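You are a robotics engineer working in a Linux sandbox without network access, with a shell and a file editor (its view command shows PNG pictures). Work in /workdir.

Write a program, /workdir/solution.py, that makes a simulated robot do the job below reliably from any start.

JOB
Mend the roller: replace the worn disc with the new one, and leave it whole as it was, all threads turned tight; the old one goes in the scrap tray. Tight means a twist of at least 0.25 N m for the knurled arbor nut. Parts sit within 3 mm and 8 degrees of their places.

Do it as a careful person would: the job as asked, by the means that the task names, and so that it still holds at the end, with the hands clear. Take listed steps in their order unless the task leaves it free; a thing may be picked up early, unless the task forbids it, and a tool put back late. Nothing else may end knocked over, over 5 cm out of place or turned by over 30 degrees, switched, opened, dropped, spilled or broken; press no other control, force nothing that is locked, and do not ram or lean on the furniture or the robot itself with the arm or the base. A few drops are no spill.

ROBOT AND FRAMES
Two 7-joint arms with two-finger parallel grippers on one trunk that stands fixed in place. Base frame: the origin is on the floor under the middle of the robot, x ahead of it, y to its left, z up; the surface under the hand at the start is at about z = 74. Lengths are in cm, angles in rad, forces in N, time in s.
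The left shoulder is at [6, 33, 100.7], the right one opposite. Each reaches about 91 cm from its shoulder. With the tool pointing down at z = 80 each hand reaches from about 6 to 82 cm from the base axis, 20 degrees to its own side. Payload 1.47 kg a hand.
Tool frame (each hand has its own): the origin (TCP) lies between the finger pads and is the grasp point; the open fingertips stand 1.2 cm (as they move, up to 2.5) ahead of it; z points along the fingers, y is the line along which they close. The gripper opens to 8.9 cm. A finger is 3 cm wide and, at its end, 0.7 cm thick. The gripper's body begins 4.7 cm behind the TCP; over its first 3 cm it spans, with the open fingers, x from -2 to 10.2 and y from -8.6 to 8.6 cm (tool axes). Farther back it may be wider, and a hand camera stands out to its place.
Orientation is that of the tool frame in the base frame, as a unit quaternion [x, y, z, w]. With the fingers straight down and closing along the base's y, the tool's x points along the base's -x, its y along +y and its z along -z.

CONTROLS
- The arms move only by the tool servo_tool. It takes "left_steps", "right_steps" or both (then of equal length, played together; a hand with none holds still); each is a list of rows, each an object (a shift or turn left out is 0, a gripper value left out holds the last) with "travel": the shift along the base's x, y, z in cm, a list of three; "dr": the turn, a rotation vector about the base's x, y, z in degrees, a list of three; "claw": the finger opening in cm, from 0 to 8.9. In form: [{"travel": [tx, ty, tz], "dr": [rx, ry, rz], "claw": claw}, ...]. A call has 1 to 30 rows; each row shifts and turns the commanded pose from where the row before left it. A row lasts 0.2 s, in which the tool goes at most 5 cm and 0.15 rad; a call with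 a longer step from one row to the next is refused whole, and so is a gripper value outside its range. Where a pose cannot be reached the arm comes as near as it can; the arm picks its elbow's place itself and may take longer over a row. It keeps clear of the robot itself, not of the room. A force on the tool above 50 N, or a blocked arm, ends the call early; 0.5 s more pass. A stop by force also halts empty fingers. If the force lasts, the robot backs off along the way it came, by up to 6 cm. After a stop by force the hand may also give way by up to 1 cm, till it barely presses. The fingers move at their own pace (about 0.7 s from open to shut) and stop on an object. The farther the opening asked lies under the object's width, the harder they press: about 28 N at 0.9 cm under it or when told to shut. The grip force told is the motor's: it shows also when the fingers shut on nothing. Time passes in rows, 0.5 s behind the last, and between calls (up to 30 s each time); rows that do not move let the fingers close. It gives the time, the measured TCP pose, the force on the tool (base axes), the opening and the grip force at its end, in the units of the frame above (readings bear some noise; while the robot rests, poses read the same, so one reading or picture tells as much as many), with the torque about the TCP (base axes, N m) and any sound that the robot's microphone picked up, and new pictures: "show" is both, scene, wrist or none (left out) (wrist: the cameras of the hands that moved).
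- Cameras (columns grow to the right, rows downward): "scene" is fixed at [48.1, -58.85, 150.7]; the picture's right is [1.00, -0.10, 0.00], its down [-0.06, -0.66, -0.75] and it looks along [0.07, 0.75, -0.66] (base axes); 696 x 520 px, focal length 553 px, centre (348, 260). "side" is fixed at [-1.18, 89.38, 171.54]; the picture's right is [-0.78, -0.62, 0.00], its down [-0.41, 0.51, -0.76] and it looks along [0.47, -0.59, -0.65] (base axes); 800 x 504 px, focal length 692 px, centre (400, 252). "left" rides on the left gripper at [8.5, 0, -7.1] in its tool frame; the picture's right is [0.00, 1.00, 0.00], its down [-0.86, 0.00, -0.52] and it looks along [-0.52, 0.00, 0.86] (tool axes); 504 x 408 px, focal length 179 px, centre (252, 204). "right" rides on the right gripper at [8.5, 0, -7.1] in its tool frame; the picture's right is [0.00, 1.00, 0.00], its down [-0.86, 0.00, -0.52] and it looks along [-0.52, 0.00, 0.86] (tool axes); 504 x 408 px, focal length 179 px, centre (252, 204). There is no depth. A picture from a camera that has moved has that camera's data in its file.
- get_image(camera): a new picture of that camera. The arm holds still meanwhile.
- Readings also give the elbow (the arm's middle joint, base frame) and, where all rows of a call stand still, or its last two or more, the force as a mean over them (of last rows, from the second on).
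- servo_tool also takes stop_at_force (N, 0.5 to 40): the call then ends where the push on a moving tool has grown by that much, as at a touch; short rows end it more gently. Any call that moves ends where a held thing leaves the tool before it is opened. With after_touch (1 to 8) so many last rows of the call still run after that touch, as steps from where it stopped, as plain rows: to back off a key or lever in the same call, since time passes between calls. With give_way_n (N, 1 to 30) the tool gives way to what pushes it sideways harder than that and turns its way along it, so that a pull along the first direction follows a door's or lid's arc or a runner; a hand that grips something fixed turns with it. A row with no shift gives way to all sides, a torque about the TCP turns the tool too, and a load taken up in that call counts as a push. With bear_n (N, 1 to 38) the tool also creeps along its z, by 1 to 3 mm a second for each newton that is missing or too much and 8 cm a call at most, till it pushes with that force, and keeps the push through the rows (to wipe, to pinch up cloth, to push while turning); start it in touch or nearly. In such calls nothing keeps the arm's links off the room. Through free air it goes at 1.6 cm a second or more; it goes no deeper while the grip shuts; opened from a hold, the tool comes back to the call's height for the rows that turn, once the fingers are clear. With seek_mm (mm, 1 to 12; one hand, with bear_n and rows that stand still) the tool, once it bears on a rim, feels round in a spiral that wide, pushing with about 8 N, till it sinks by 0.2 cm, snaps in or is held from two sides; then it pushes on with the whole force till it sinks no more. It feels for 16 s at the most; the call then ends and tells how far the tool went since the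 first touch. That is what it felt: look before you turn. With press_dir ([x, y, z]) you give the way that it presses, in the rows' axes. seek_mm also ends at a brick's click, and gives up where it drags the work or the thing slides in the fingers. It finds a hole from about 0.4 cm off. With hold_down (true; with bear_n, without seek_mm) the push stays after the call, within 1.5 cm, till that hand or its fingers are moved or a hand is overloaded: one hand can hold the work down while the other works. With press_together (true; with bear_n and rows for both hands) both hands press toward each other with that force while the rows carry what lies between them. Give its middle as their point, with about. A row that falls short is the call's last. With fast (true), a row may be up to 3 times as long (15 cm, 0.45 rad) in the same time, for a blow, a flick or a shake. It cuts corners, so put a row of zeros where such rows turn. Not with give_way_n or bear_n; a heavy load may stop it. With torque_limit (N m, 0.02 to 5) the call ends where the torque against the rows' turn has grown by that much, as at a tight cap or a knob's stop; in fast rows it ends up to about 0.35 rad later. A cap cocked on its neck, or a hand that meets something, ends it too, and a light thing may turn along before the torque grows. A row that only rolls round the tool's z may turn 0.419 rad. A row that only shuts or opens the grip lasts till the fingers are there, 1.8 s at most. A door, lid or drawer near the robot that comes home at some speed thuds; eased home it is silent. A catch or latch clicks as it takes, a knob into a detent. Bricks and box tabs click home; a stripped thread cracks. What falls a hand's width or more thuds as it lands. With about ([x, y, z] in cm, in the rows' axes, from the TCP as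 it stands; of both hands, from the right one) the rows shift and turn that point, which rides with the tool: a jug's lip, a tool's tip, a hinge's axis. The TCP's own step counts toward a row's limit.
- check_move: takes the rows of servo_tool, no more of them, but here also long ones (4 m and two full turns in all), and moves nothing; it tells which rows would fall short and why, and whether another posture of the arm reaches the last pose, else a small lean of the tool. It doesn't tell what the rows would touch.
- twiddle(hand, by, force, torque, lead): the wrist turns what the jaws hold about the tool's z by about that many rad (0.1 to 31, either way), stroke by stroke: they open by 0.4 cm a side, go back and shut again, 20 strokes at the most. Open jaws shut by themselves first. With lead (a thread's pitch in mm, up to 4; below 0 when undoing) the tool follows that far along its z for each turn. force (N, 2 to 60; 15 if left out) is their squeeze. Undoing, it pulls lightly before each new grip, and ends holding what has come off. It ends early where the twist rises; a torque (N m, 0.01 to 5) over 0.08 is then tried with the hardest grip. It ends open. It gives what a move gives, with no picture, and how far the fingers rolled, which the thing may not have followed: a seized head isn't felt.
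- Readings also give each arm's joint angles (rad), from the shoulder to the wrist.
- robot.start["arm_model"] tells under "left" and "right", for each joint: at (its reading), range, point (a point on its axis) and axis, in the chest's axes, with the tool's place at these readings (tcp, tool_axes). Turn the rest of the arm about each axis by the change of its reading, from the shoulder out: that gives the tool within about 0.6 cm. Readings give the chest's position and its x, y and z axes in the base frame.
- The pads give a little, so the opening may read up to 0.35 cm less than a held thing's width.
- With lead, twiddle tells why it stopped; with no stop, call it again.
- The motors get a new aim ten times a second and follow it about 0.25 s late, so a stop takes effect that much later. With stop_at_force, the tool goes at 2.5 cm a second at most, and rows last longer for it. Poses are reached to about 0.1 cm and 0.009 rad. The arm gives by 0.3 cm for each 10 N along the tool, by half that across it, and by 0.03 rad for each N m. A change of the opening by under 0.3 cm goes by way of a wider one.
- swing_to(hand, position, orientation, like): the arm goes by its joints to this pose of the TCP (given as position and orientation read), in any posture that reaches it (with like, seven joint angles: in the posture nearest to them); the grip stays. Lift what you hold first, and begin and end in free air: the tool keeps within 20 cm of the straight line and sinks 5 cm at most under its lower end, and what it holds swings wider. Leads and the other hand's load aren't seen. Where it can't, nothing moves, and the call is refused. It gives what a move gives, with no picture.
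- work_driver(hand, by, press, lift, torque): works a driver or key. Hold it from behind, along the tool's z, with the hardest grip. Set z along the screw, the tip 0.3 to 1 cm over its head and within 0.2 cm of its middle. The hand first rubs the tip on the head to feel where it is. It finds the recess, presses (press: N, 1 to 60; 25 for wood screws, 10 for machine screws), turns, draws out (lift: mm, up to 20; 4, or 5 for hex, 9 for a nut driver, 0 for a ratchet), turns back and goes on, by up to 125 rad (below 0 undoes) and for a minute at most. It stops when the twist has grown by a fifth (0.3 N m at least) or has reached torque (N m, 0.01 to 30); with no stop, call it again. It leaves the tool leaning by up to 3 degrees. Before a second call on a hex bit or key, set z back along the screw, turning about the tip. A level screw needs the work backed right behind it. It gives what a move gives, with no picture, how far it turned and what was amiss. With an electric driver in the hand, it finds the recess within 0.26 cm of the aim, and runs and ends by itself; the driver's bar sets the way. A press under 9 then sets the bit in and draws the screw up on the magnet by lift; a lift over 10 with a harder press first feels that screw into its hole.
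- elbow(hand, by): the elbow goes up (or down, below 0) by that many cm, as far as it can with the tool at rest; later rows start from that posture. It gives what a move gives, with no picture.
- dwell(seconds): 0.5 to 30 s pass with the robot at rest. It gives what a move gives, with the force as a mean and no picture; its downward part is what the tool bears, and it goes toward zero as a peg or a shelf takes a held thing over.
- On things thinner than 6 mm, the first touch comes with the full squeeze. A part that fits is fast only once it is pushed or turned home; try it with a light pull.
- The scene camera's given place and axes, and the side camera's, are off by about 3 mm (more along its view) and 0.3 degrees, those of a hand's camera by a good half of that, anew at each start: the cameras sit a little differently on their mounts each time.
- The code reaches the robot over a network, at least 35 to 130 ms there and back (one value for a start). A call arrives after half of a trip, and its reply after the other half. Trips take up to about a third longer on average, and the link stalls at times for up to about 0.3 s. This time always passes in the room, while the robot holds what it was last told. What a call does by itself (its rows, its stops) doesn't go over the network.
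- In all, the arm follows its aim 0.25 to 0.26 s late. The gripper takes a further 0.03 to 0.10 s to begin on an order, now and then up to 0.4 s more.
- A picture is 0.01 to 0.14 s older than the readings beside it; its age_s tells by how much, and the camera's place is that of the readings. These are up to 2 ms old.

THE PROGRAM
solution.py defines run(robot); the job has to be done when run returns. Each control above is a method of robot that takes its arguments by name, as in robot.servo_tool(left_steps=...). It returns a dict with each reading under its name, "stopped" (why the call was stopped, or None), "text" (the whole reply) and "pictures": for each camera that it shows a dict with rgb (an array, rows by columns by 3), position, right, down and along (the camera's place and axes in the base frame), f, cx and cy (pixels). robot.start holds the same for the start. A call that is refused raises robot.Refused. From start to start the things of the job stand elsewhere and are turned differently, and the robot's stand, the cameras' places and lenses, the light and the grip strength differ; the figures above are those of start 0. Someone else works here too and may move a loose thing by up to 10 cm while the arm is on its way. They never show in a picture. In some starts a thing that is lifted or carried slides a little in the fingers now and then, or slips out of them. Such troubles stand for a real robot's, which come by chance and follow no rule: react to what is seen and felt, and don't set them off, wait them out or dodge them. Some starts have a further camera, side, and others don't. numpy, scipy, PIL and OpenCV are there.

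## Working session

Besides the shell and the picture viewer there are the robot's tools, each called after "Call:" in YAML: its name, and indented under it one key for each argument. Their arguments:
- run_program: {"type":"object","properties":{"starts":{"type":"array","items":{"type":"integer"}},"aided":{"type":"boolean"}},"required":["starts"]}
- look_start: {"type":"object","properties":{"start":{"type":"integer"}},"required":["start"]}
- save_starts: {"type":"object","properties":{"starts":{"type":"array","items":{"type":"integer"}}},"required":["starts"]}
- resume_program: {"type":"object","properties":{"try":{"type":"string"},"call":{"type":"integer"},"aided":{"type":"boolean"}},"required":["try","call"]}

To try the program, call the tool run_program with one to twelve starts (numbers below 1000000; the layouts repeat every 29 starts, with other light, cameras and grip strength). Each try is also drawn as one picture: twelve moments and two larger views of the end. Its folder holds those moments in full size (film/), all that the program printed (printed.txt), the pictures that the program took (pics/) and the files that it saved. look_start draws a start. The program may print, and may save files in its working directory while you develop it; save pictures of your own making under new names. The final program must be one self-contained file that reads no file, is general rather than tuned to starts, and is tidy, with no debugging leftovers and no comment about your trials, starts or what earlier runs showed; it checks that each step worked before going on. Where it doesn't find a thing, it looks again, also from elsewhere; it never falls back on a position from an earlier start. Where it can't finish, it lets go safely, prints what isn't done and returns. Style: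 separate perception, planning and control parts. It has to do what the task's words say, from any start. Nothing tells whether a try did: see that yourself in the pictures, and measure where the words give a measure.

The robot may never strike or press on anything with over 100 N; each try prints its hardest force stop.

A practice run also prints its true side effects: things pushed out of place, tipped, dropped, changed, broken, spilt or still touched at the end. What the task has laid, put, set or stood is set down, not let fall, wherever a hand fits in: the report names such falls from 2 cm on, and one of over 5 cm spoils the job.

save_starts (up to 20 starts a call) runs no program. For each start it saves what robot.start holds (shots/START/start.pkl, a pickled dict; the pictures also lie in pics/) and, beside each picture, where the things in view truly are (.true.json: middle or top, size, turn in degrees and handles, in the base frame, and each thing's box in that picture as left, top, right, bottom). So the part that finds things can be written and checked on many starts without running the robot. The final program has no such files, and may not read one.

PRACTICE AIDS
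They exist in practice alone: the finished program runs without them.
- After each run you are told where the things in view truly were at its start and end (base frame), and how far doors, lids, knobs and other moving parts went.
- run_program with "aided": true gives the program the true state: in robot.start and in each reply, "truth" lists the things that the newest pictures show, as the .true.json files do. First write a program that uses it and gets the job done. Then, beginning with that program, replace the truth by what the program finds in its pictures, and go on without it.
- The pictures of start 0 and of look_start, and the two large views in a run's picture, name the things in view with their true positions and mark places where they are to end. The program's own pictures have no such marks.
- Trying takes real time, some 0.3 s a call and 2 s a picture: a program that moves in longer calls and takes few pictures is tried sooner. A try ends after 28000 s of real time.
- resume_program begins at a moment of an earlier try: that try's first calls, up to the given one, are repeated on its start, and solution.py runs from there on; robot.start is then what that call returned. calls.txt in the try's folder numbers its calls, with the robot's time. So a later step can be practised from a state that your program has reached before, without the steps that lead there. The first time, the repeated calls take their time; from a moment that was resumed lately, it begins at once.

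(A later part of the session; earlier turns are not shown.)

View /workdir/runs/022_start71/film.png

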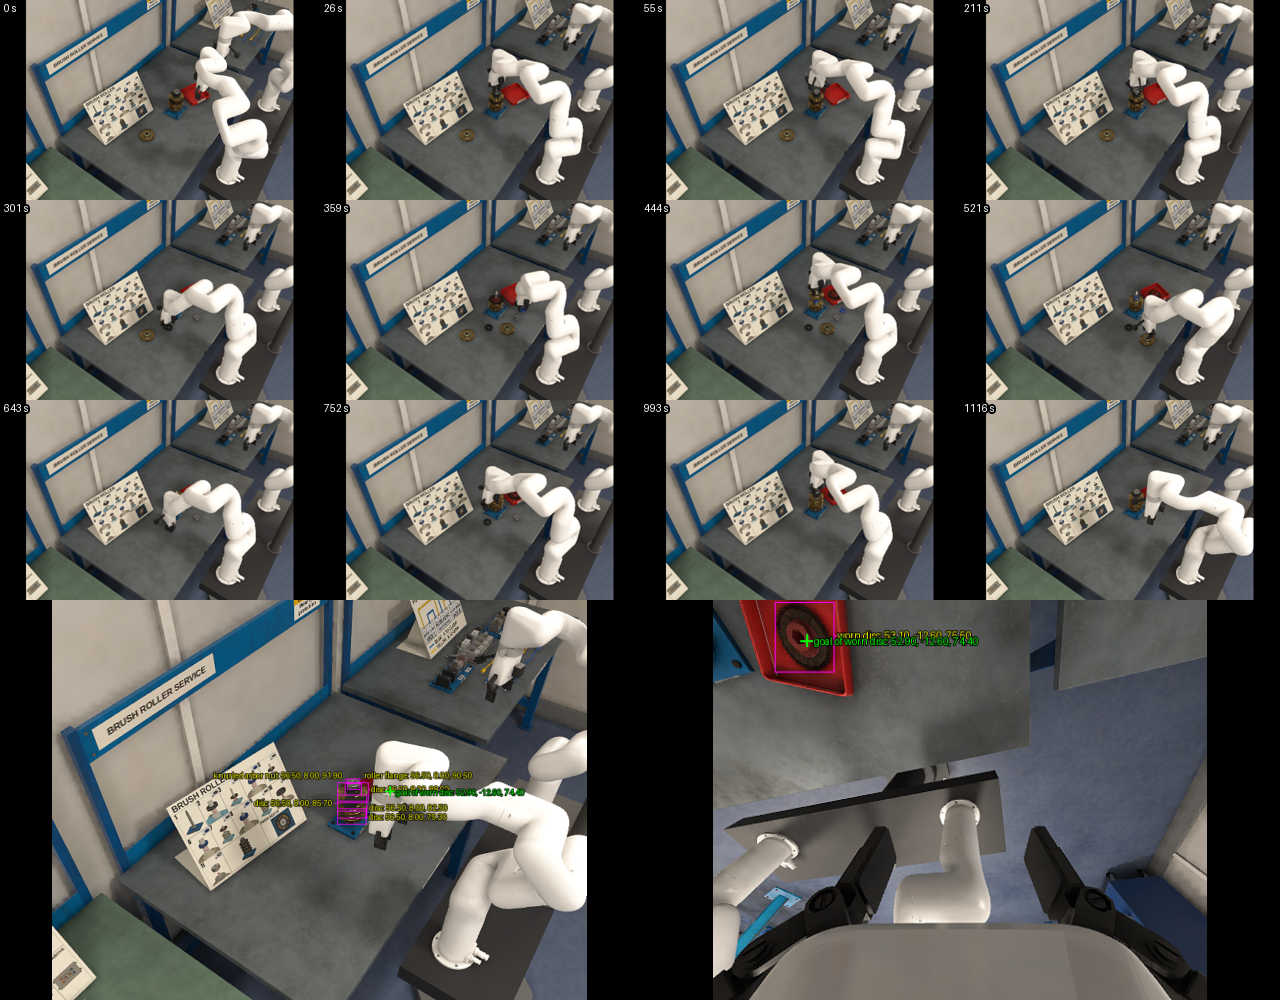

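```bash
cd /workdir && ls && cat build.sh && wc -l src/*.py && ls runs | tail -15
```

```text
build.sh
clean.py
dev
exp
old
pics
runs
shots
solution.py
src
start0
#!/bin/bash
# build.sh [dev]
cd /workdir
cat src/a_head.py <(echo) src/b_perception.py <(echo) src/c_planning.py <(echo) src/d_control.py <(echo) src/e_job.py | python3 -c "
import sys,re
s=sys.stdin.read()
s=re.sub(r'\n{3,}','\n\n\n',s)
sys.stdout.write(s)" > clean.py
if [ "$1" = dev ]; then cat clean.py dev/tail.py > solution.py; else cp clean.py solution.py; fi
python3 -c "import ast;ast.parse(open('solution.py').read())" && wc -l solution.py
  183 src/a_head.py
  542 src/b_perception.py
  470 src/c_planning.py
  216 src/d_control.py
  507 src/e_job.py
 1918 total
021_start3
021_start7
021_start9
022_start69
022_start70
022_start71
022_start72
022_start73
022_start74
022_start75
022_start76
022_start77
022_start78
022_start79
022_start80
```

```bash
cd /workdir && cat src/a_head.py && cat src/e_job.py
```

```text
"""Mend the brush roller.

The nut, the flange and the discs and spacers above the worn disc come off the arbor and
wait on the bench, the worn disc goes into the scrap tray, the new one takes its place, and
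the rest goes back in reverse order before the nut is turned tight.

Lengths are in cm, angles in rad, forces in N. The file has four parts: perception
(pictures to poses), planning (poses to hand poses), control (the arms) and the job.
"""
from contextlib import suppress
from dataclasses import dataclass, field, replace
from functools import cache, cached_property
from itertools import combinations, product

import cv2
import numpy as np
from scipy import linalg, ndimage, optimize
from scipy.spatial.transform import Rotation, Slerp

UP = np.array([0.0, 0.0, 1.0])
DOWNWARD = np.diag([1.0, -1.0, -1.0])   # half a turn about x
SIXTH = np.pi / 3


@dataclass(frozen=True)
class Kind:
    """A ring-shaped part. Its frame lies in the middle of its top face, x toward a corner of the bore."""
    name: str
    steps: tuple        # (radius, height) of its cylinders from the top down; the fingers grip the first
    grip_depth: float   # how far the fingertips go under the top face
    bore: float = 1.03  # the bore's mean radius
    hexagonal: bool = True

    @property
    def radius(self):
        return self.steps[0][0]

    @property
    def extent(self):
        return max(radius for radius, _ in self.steps)

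    @property
    def height(self):
        return sum(height for _, height in self.steps)

    @property
    def has_brush(self):
        return self.extent > self.radius

    @property
    def reversible(self):
        return len(self.steps) == 1

    @property
    def opening(self):
        """The gap at which the fingers stand clear of the part."""
        return 2 * self.radius + 1.4

    @cached_property
    def cylinders(self):
        """The radius, the top and the bottom of each step."""
        levels = -np.cumsum([0.0] + [height for _, height in self.steps])
        return [(radius, top, bottom) for (radius, _), top, bottom in zip(self.steps, levels, levels[1:])]

    @cached_property
    def corners(self):
        """Points on all its rims."""
        return np.vstack([circle(radius, 24, z) for radius, *levels in self.cylinders for z in levels])

    def middle(self, pose):
        return pose.apply(-self.height / 2 * UP)

    def levels(self, pose):
        """The heights of its lowest and its highest point."""
        heights = pose.apply(self.corners)[:, 2]
        return heights.min(), heights.max()

    def overturned(self, pose):
        """The pose of the part in the same place with its faces swapped."""
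        return pose @ Pose(DOWNWARD, -self.height * UP)

    def stood(self, attitude, spot):
        """The pose in which the part, so turned, rests on a level floor with its middle over that spot."""
        pose = Pose(attitude, np.zeros(3))
        return pose.shifted(spot - np.append(self.middle(pose)[:2], self.levels(pose)[0]))


HUB_HEIGHT, BRUSH_THICKNESS = 1.0, 1.2
NUT = Kind("nut", ((2.02, 1.35), (1.4, 0.65)), 1.6, bore=0.67, hexagonal=False)
FLANGE = Kind("flange", ((2.7, 1.0),), 0.8)
SPACER = Kind("spacer", ((2.0, 1.0),), 0.8)
DISC = Kind("disc", ((2.0, HUB_HEIGHT), (5.0, BRUSH_THICKNESS)), 0.8)
WORN = replace(DISC, name="worn disc")

BENCH_Z = 74.0          # roughly; it is measured before anything is gripped
ARBOR_HEIGHT = 19.0     # the stud's end, flush with the tight nut, over the bench
STUD_LENGTH = 2.1       # from the stud's end down to the hexagon
PITCH = 0.175
THREAD_START = 1.0      # a loose nut rests this far above its tight place
BORE_APOTHEM = 0.975
CHAMFER = 0.07
CLAMP_RADIUS = 2.6      # of the plates that hold a disc's bristles
PLATE_SIDE, PLATE_HEIGHT = 12.0, 1.5
TRAY_SIDE, TRAY_HEIGHT, TRAY_FLOOR = 16.0, 3.5, 0.4


class Failure(Exception):
    """The job cannot go on."""


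class Mishap(Exception):
    """A step went wrong in a way that another look and another try can mend."""


@dataclass(frozen=True)
class Pose:
    R: np.ndarray
    p: np.ndarray

    @staticmethod
    def level(position, turn=0.0):
        return Pose(spin(turn * UP), np.array(position, float))

    def __matmul__(self, other):
        return Pose(self.R @ other.R, self.R @ other.p + self.p)

    def inverse(self):
        return Pose(self.R.T, -self.R.T @ self.p)

    def apply(self, points):
        return points @ self.R.T + self.p

    def shifted(self, shift):
        return Pose(self.R, self.p + shift)

    def at_height(self, z):
        return self.shifted((z - self.p[2]) * UP)

    @property
    def turn(self):
        """The direction of the x axis, seen from above."""
        return np.arctan2(self.R[1, 0], self.R[0, 0])

    @property
    def tilt(self):
        """The angle between the z axis and straight up."""
        return np.arccos(np.clip(self.R[2, 2], -1.0, 1.0))


def spin(vector):
    return Rotation.from_rotvec(vector).as_matrix()


def spin_vector(matrix):
    return Rotation.from_matrix(matrix).as_rotvec()


def wrap(angle, period=2 * np.pi):
    return (angle + period / 2) % period - period / 2


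def length(vector):
    return np.linalg.norm(vector, axis=-1)


def unit(vector):
    return vector / np.maximum(length(vector), 1e-9)[..., None]


def toward(heading):
    return np.array([np.cos(heading), np.sin(heading), 0.0])


def circle(radius, count, z=0.0):
    angles = np.arange(count) * 2 * np.pi / count
    return np.column_stack([radius * np.cos(angles), radius * np.sin(angles), np.full(count, z)])


def finger_reach(gap):
    """How far the fingertips stand ahead of the TCP at this opening."""
    return np.interp(gap, [0, 2, 3, 4, 5, 6, 7, 8.9], [2.45, 2.55, 2.52, 2.45, 2.33, 2.15, 1.9, 1.25])



# --------------------------------------------------------------------------------- the job

TIGHT = 0.5             # N m, twice what is asked
SURE = 1.5              # the support at which a close sighting needs no second opinion
FEELER_GAP = 2.8        # the fingertips pass the hexagon and land on a part's face


class Job:
    def __init__(self, robot):
        self.rig = Rig(robot)
        self.arms = {side: Arm(self.rig, side) for side in SHOULDERS}
        self.layout = self.worker = None
        self.attempt = 0
        self.undone = ["the worn disc is not in the tray", "the new disc is not fitted"]

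    def run(self):
        views = self.persist(self.survey)
        self.persist(self.measure_arbor, views)
        spare, = self.layout.parts
        self.undone.append("the roller is not whole and tight")
        waiting, worn = self.take_apart()
        self.persist(self.scrap, worn)
        self.undone.pop(0)
        spare.seat = worn.seat
        worn.seat = None
        self.persist(self.put_on, spare)
        self.undone.pop(0)
        for part in reversed(waiting):
            self.persist(self.put_on, part)
        self.undone.pop(0)

    def persist(self, step, *arguments):
        """Runs a step, which goes on from wherever things are, again after each mishap."""
        for self.attempt in range(10):
            try:
                return step(*arguments)
            except Mishap as mishap:
                print(f"Trying again: {mishap}.")
        raise Failure(f"the step '{step.__name__.replace('_', ' ')}' failed again and again")

    def leave(self):
        """Sets down what a hand still holds and takes both hands clear."""
        for arm in self.arms.values():
            if arm.load:
                self.persist(self.unload, arm)
        for arm in self.arms.values():
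            self.persist(self.rest, arm)

    # Moving about

    def rise(self, arm):
        if self.layout and arm.pose.p[2] < self.layout.travel_height - 0.3:
            arm.move(within_reach(arm.side, arm.pose.at_height(self.layout.travel_height)))

    def rest(self, arm):
        if length(arm.pose.p - rest_pose(arm.side).p) > 2.0:
            self.rise(arm)
            arm.move(rest_pose(arm.side))

    def make_way(self, arm):
        for other in self.arms.values():
            if other is not arm:
                self.rest(other)

    def travel(self, arm, goal, opening=None):
        """Up, across over whatever stands in the way, and gently down to the goal."""
        self.make_way(arm)
        course = self.layout.low_course(arm.side, arm.course(goal), arm.hull(opening))
        if course[0].p[2] > arm.pose.p[2] + 0.3:
            arm.move(course[0])
        arm.move_along(course[1:], opening)
        if goal.p[2] < course[-1].p[2] - 0.1:
            arm.lower_to(within_reach(arm.side, goal))

    def hover_over(self, arm, hand, opening=None):
        self.travel(arm, hand.at_height(max(self.layout.bench + HOVER, hand.p[2] + 2.5)), opening)

    def go_to_arbor(self, z, opening):
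        """Brings the empty working hand onto the arbor's axis, at this height."""
        arm, goal = self.worker, self.layout.arbor_hand(z)
        if length(arm.pose.p[:2] - goal.p[:2]) > 0.5:
            self.travel(arm, goal.at_height(self.layout.travel_height), opening)
        if z > arm.pose.p[2]:
            arm.rise(z - arm.pose.p[2])
        if abs(wrap(goal.turn - arm.pose.turn)) > 0.1:
            arm.move(goal.at_height(arm.pose.p[2]))
        if abs(arm.gap - opening) > 0.3:
            arm.set_fingers(opening)
        if length(arm.pose.p - goal.p) > 0.2:
            arm.lower_to(goal)

    # Finding things

    def survey(self):
        """Finds the roller, the new disc and the tray, with more views if need be; returns the views."""
        pictures = self.rig.robot.start["pictures"]
        views = self.rig.fixed_views(pictures) + [arm.view(pictures[side]) for side, arm in self.arms.items()]
        grid, vantages = BenchMap(BENCH_Z), survey_poses()
        while True:
            roller, tray = find_roller(grid, views), find_tray(grid, views)
            spare = None if roller is None else find_spare(grid, views, roller)
            if spare is not None and tray is not None:
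                break
            side, pose = next(vantages, (None, None))
            if side is None:
                raise Failure("the roller, the new disc and the tray are not all to be seen")
            for arm in self.arms.values():
                self.rest(arm)
            self.arms[side].move(pose)
            views += [self.arms[side].look()] + self.rig.fixed_views()
        spare = Part(DISC, Pose.level([*spare, BENCH_Z + DISC.height]), ON_BENCH)
        self.layout = Layout(np.array([*roller, BENCH_Z + ARBOR_HEIGHT]), tray, [spare])
        self.layout.map_bench(views)
        self.worker = self.arms[self.layout.nearest_side(roller)]
        return views

    def measure_arbor(self, views):
        """Feels the nut's height, then views the nut from all round to learn its place and the camera's."""
        arm, layout = self.worker, self.layout
        self.travel(arm, layout.arbor_hand(layout.travel_height, (0.0, 1.4, -1.4)[self.attempt % 3]), OPEN)
        seen = find_part(arm.look(), NUT, Pose.level(layout.arbor), 4.5, height_sd=0.6)
        if seen is None:
            raise Mishap("the nut is not to be seen")
        layout.arbor = seen.pose.p
        top = self.feel_top(layout.arbor[2] + 0.5, 2.0)
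        if top is None:
            raise Mishap("the nut is not to be felt")
        layout.arbor = np.append(layout.arbor[:2], top)
        self.go_to_arbor(top + 3.0, OPEN)
        around = []
        for pose in layout.calibration_poses(self.attempt):
            arm.move(pose)
            around.append(arm.look())
        found = calibrate(around, layout.arbor)
        if found is None:
            raise Mishap("the views of the nut do not agree")
        arm.eye, layout.arbor = found
        layout.note_axis(Pose.level(layout.arbor))
        layout.map_bench(views + around)

    def feel_top(self, expected, beyond):
        """The height of the uppermost face on the arbor, by touch; None if it is lower than `beyond` allows."""
        arm, reach = self.worker, finger_reach(FEELER_GAP)
        start = max(expected + reach + 0.8, min(arm.pose.p[2], self.layout.travel_height))
        if length(arm.pose.p[:2] - self.layout.arbor[:2]) > 0.5:
            start = self.layout.travel_height
        self.go_to_arbor(start, FEELER_GAP)
        if not arm.feel_down(self.layout.arbor_hand(expected + reach), beyond):
            return None
        top = arm.pose.p[2] - reach
        arm.rise(0.6)
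        return top

    def sight(self, view, part, reach):
        """Looks for a part that lies flat on the bench or in the tray, and notes its pose; tells whether it is seen."""
        layout = self.layout
        for floor in (layout.bench, layout.tray.p[2]):
            plane = Pose.level([*part.place, floor + part.kind.height])
            seen = find_part(view, part.kind, plane, reach, allowed=layout.grid.test(layout.unclaimed(part)))
            if seen and (floor > layout.bench) == layout.over_tray(seen.pose.p[:2]):
                part.pose, part.where = seen.pose, ON_BENCH
                return True
        return False

    def search(self, part):
        """Finds a lost part again, on the arbor by touch or elsewhere by sight."""
        if not (self.felt_on_arbor(part) or self.seen_fallen(part)):
            raise Failure(f"the {part.kind.name} is nowhere to be seen")

    def seen_fallen(self, part):
        """Looks round from above, and closely at what may be the part; the longer it takes, the less must show."""
        inspected, best = [], Sighting(part.pose, -np.inf)
        for count, (side, vantage) in enumerate(self.layout.vantages(part)):
            with suppress(Mishap):
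                for xy in self.look_round(self.arms[side], vantage, part):
                    new = all(length(xy - other) > 2.0 for other in inspected)
                    if new and best.support < SURE and len(inspected) < 3 + 2 * count:
                        inspected.append(xy)
                        best = max([best] + self.inspect(part, xy), key=lambda seen: seen.support)
            if best.support > max(SURE - 0.4 * count, 0.6):
                break
        if best.support > 0.0:
            self.layout.note_fallen(part, best.pose)
        return best.support > 0.0

    def look_round(self, arm, vantage, part):
        layout = self.layout
        self.travel(arm, vantage, OPEN)
        possible = layout.unclaimed(part) & (layout.open_map > 0.5)
        return layout.leads(part, spot_fallen(layout.grid, arm.look(), part.kind, possible, layout.nooks))

    def inspect(self, part, xy):
        """Sightings of the part in close views of this place from three sides."""
        layout, views = self.layout, []
        arm = self.arms[layout.side_for(xy)]
        for pose in layout.close_poses(arm.side, xy, part.kind):
            self.travel(arm, pose, OPEN)
            views.append(arm.look())
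        allowed = layout.grid.test(layout.unclaimed(part))
        found = find_fallen(views, part.kind, np.append(xy, layout.bench), 3.0, allowed)
        return [Sighting(seen.pose, layout.credence(part, seen)) for seen in found]

    def felt_on_arbor(self, part):
        self.rise(self.worker)
        top = None if part.seat is None else self.feel_top(part.seat, 0.55)
        if top is not None:
            part.pose, part.where = Pose.level([*self.layout.arbor[:2], top]), ON_ARBOR
        return top is not None

    # Taking apart

    def take_apart(self):
        """Clears the arbor down to the worn disc; returns the parts that wait on the bench, and that disc."""
        waiting, top = [], self.layout.arbor[2]
        for kind in (NUT, FLANGE, DISC, SPACER, DISC):
            part = Part(kind, Pose.level([*self.layout.arbor[:2], top]), ON_ARBOR, seat=top)
            self.layout.parts.append(part)
            if kind is DISC and self.persist(self.is_worn, part):
                part.kind = WORN
                return waiting, part
            self.persist(self.set_aside, part)
            waiting.append(part)
            top -= kind.height
        raise Failure("no worn disc is within reach of the fingers")

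    def is_worn(self, part):
        self.go_to_arbor(part.seat + 4.5, part.kind.opening)
        return has_red_hub(self.worker.look(), part.pose)

    def set_aside(self, part):
        self.lay_out(part)
        if part.where == ON_ARBOR:
            self.take_off(part)
            self.lay_out(part)

    def grip_on_arbor(self, part):
        height = grip_height(part.kind, part.pose.p[2])
        self.go_to_arbor(height, part.kind.opening)
        self.worker.settle(self.layout.arbor_hand(height))
        self.worker.take_upright(part)

    def take_off(self, part):
        """Draws the uppermost part off the arbor, and learns from it how the arbor stands."""
        arm, layout, kind = self.worker, self.layout, part.kind
        if kind is NUT:
            self.unscrew(part)
        else:
            self.grip_on_arbor(part)
        gripped, nominal = arm.pose, arm.grip
        if not arm.slide(layout.arbor[2] + 0.4 + kind.height - (gripped @ nominal).p[2]):
            arm.slide(gripped.p[2] - arm.pose.p[2])
            arm.release(LOST)
            raise Mishap(f"the {kind.name} sticks on the arbor")
        view = arm.look()
        firm = find_part(view, kind, view.tool @ nominal, 0.6, coloured=False)
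        if firm and length(firm.pose.p - (view.tool @ nominal).p) < 0.2:
            arm.grip = view.tool.inverse() @ firm.pose
        held = find_held(view, kind, arm.grip)
        if held is None:
            return
        if kind.hexagonal and part.is_seated and (view.tool @ held).tilt < 0.05:
            layout.hexagon_turns.append((gripped @ held).turn)
            if length(held.p - nominal.p) < 0.2:
                layout.note_axis(gripped @ held)
        arm.grip = held

    def unscrew(self, nut):
        """Turns the nut out till a light pull lifts it; ends holding it."""
        arm = self.worker
        for _ in range(5):
            thread_left = nut.seat + THREAD_START - nut.pose.p[2]
            if thread_left < 0.2:
                self.grip_on_arbor(nut)
                if arm.approach(arm.pose.shifted(0.6 * UP), step=0.1, guard=8.0):
                    return
                arm.release(ON_ARBOR)
            self.go_to_arbor(grip_height(NUT, nut.pose.p[2] + 0.1), NUT.opening)
            grip = arm.pose.inverse() @ nut.pose
            arm.twiddle(max(thread_left, 0.0) + 0.25, torque=1.5)
            if arm.gap < 2 * NUT.radius + 0.3:
                nut.pose = arm.pose @ grip
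                arm.take_upright(nut)
                return
            self.feel_nut(nut)
        raise Failure("the nut does not come off")

    def feel_nut(self, nut):
        tips = self.worker.pose.p[2] - finger_reach(2 * NUT.radius)
        top = self.feel_top(tips + NUT.grip_depth, 1.3)
        if top is None:
            nut.where = LOST
            raise Mishap("the nut is not on the stud")
        nut.pose = nut.pose.at_height(top)

    # On the bench

    def lay_out(self, part):
        """Goes on till a part that is off the arbor lies upright on the bench, with room to take it."""
        for _ in range(5):
            if part.where == LOST:
                self.search(part)
            if part.where == ASKEW:
                self.regrasp(part)
            if part.where != IN_HAND:
                return
            self.unload(next(arm for arm in self.arms.values() if arm.load is part))
        raise Mishap(f"the {part.kind.name} does not come to lie upright")

    def regrasp(self, part):
        """Takes up a part that lies askew or in a tight place, in a grip from which it can be righted."""
        layout = self.layout
        for arm in sorted(self.arms.values(), key=lambda arm: arm.side != layout.side_for(part.place)):
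            self.make_way(arm)
            plan = arm.first_feasible(layout.regrasps(arm.side, part, self.attempt)[:30])
            if plan:
                try:
                    self.hover_over(arm, plan.path[0], plan.opening)
                finally:
                    part.where = LOST
                arm.follow(plan.path)
                arm.take(part, plan.grip)
                arm.approach(arm.pose.shifted(-2.5 * arm.pose.R[:, 2]), guard=10.0)
                return
        part.where = LOST
        part.missed.append(part.place)
        raise Mishap(f"no hand gets at the {part.kind.name}")

    def pick(self, arm, part):
        """Takes a part from the bench, and looks at it again at each stage of the way down."""
        kind = part.kind
        _, plan = self.layout.upright_grasp(arm.side, part, self.attempt)
        hand, = plan.path
        self.hover_over(arm, hand, plan.opening)
        for above, tolerance in ((kind.grip_depth + 1.0, 2.0), (0.0, 0.8), (None, 0.5)):
            expected, view, part.where = part.pose.p, arm.look(), LOST
            if not (self.sight(view, part, 2.5) or self.sight(view, part, 13.0)):
                raise Mishap(f"the {kind.name} is not where it was")
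            if length(part.pose.p - expected) > tolerance:
                raise Mishap(f"the {kind.name} has been moved")
            hand = Pose(hand.R, np.append(part.place, grip_height(kind, part.pose.p[2])))
            if above is not None:
                part.where = LOST
                arm.lower_to(hand.shifted(above * UP))
        arm.settle(hand)
        arm.take_upright(part)
        view = arm.look()
        seen = find_part(view, kind, Pose.level(part.pose.p), 1.0, coloured=False)
        if seen:
            arm.grip = view.tool.inverse() @ seen.pose

    def put_down(self, arm, spot):
        """Sets the held part on a level floor, and lets go only once that bears it."""
        part, layout = arm.load, self.layout
        plans = layout.set_downs(arm.side, part, arm.grip, spot)
        touch, *withdrawal = (arm.first_feasible(plans[:8]) or plans[0]).path
        leeway = 2.0 if withdrawal else 0.9
        self.hover_over(arm, touch)
        if not arm.feel_down(touch, leeway):
            raise Mishap(f"nothing bears the {part.kind.name}")
        if arm.pose.p[2] > touch.p[2] + leeway:
            layout.blocked.append(spot[:2])
            raise Mishap(f"something is in the way under the {part.kind.name}")
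        arm.release(LOST)
        if part.pose.tilt < 0.1:
            part.pose, part.where = Pose.level([*part.place, spot[2] + part.kind.height], part.pose.turn), ON_BENCH
        arm.follow(withdrawal)
        arm.rise(part.kind.grip_depth + 0.7)

    def unload(self, arm, taker=None):
        """Sets the held part down nearby, where the arm that is to take it next reaches it too."""
        sides = (arm.side, (taker or self.worker).side)
        self.put_down(arm, self.layout.free_spot(sides, arm.load, arm.pose.p[:2]))

    def fetch(self, arm, part):
        """Brings a loose part into this hand, by way of the other hand and the bench if need be."""
        other, = [other for other in self.arms.values() if other is not arm]
        if part.where == ON_BENCH and not self.layout.reaches(arm.side, part.place):
            if not self.layout.reaches(other.side, part.place):
                part.where = LOST
                raise Mishap(f"the {part.kind.name} lies out of reach")
            self.pick(other, part)
        if other.load is part:
            self.unload(other, arm)
        if arm.load is not part:
            self.pick(arm, part)

    def look_at_tray(self, arm):
        view = replace(arm.look(), load_radius=arm.load.kind.extent + 0.4 if arm.load else 0.0)
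        grid = self.layout.grid
        tray = find_tray(grid, [view]) or find_tray(grid, [view] + self.rig.fixed_views())
        if tray is None:
            raise Mishap("the tray is not to be seen")
        self.layout.tray = tray
        return view

    def scrap(self, worn):
        layout = self.layout
        if worn.where == LOST:
            self.search(worn)
        if worn.where == ASKEW and layout.in_tray(worn):
            return
        self.lay_out(worn)
        if worn.where == ON_ARBOR:
            self.take_off(worn)
        arm = self.worker
        if layout.tray_spot(arm.side) is None:
            arm = self.arms[layout.nearest_side(layout.tray.p)]
        self.fetch(arm, worn)
        for height in (HOVER + 7.0, HOVER):
            over, = layout.set_downs(arm.side, worn, arm.grip, layout.tray.p)[0].path
            self.travel(arm, over.at_height(layout.bench + height))
            self.look_at_tray(arm)
        spot = layout.tray_spot(arm.side)
        if spot is None:
            raise Mishap("the tray is out of this hand's reach")
        self.put_down(arm, spot)
        arm.move(within_reach(arm.side, arm.pose.at_height(layout.bench + HOVER + 3.0)), OPEN)
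        if not self.sight(self.look_at_tray(arm), worn, 4.0):
            self.search(worn)
        if not layout.in_tray(worn):
            raise Mishap("the worn disc is not seen in the tray")

    # Putting together

    def put_on(self, part):
        """Fits a part; one that is found on the arbor after a mishap is drawn off and fitted anew."""
        self.lay_out(part)
        if part.where == ON_ARBOR:
            self.take_off(part)
        else:
            self.fetch(self.worker, part)
        self.thread_on(part)
        if not part.is_seated:
            raise Mishap(f"the {part.kind.name} is not down on its seat")
        if part.kind is NUT:
            self.tighten(part)

    def thread_on(self, part):
        """Leads the held part over the stud and down the arbor, lets go, and feels how high it stands."""
        arm, layout, kind = self.worker, self.layout, part.kind
        rest = part.seat + (0.0 if kind.hexagonal else THREAD_START)
        over_stud = layout.arbor[2] + kind.height + 0.5
        self.travel(arm, layout.threading_hand(kind, arm.grip, over_stud + 2.0, 0.0))
        for twist, shift in ((0.0, 0.0), (0.0, 0.0), (0.035, 0.0), (-0.035, 0.0), (0.0, 0.15), (0.0, -0.15)):
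            self.check_grip(arm)
            if self.enter(part, rest, twist, shift):
                break
            arm.slide(over_stud - arm.load_pose.p[2])
        else:
            raise Mishap(f"the {kind.name} does not go onto the arbor")
        arm.approach(arm.pose.shifted((rest - 0.5 - arm.load_pose.p[2]) * UP), step=0.1, guard=6.0)
        arm.release(LOST)
        top = self.feel_top(max(part.pose.p[2], rest), max(part.pose.p[2] - rest, 0.0) + 0.55)
        if top is None:
            raise Mishap(f"the {kind.name} is not felt on the arbor")
        part.pose, part.where = Pose.level([*layout.arbor[:2], top]), ON_ARBOR

    @staticmethod
    def check_grip(arm):
        held = find_held(arm.look(), arm.load.kind, arm.grip)
        if held is None or (arm.pose @ held).tilt > 0.2 or held.p[2] > finger_reach(arm.gap) - 0.3:
            raise Mishap(f"the {arm.load.kind.name} does not sit well in the fingers")
        arm.grip = held

    def enter(self, part, rest, twist, shift):
        """Lowers the held part onto the arbor to just over the height `rest`; tells whether it got there."""
        arm, layout, kind = self.worker, self.layout, part.kind
        mouth = layout.arbor[2] + kind.height - (STUD_LENGTH if kind.hexagonal else 0.0)

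        def hand(top):
            return layout.threading_hand(kind, arm.grip, top, twist) @ Pose.level([shift, 0.0, 0.0])

        if not arm.approach(hand(mouth + 1.0), step=0.3, guard=4.0):
            return False
        if not arm.approach(hand(mouth + 0.2), step=0.1, guard=4.0):
            return False
        if arm.slide(max(mouth - 1.2, rest + 0.2) - arm.load_pose.p[2], step=0.08):
            arm.slide(min(rest + 0.4 - arm.load_pose.p[2], 0.0))
        return arm.load_pose.p[2] < rest + 0.55

    def tighten(self, nut):
        arm = self.worker
        for _ in range(4):
            self.go_to_arbor(grip_height(NUT, nut.pose.p[2] + 0.25), NUT.opening)
            tight = arm.twiddle(nut.seat - 0.35 - nut.pose.p[2], torque=TIGHT)
            self.feel_nut(nut)
            if tight and nut.pose.p[2] < nut.seat + 0.15:
                return
            if tight:
                self.take_off(nut)
                raise Mishap("the nut bound before it was down")
        raise Failure("the nut does not get tight")


def run(robot):
    job = Job(robot)
    try:
        job.run()
    except Failure as failure:
        print(f"Stopped: {failure}. Not done: {'; '.join(job.undone)}.")
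    try:
        job.leave()
    except Failure as failure:
        print(f"The hands could not be cleared: {failure}.")
    if not job.undone:
        print("The roller is mended and tight, and the worn disc is in the tray.")
```

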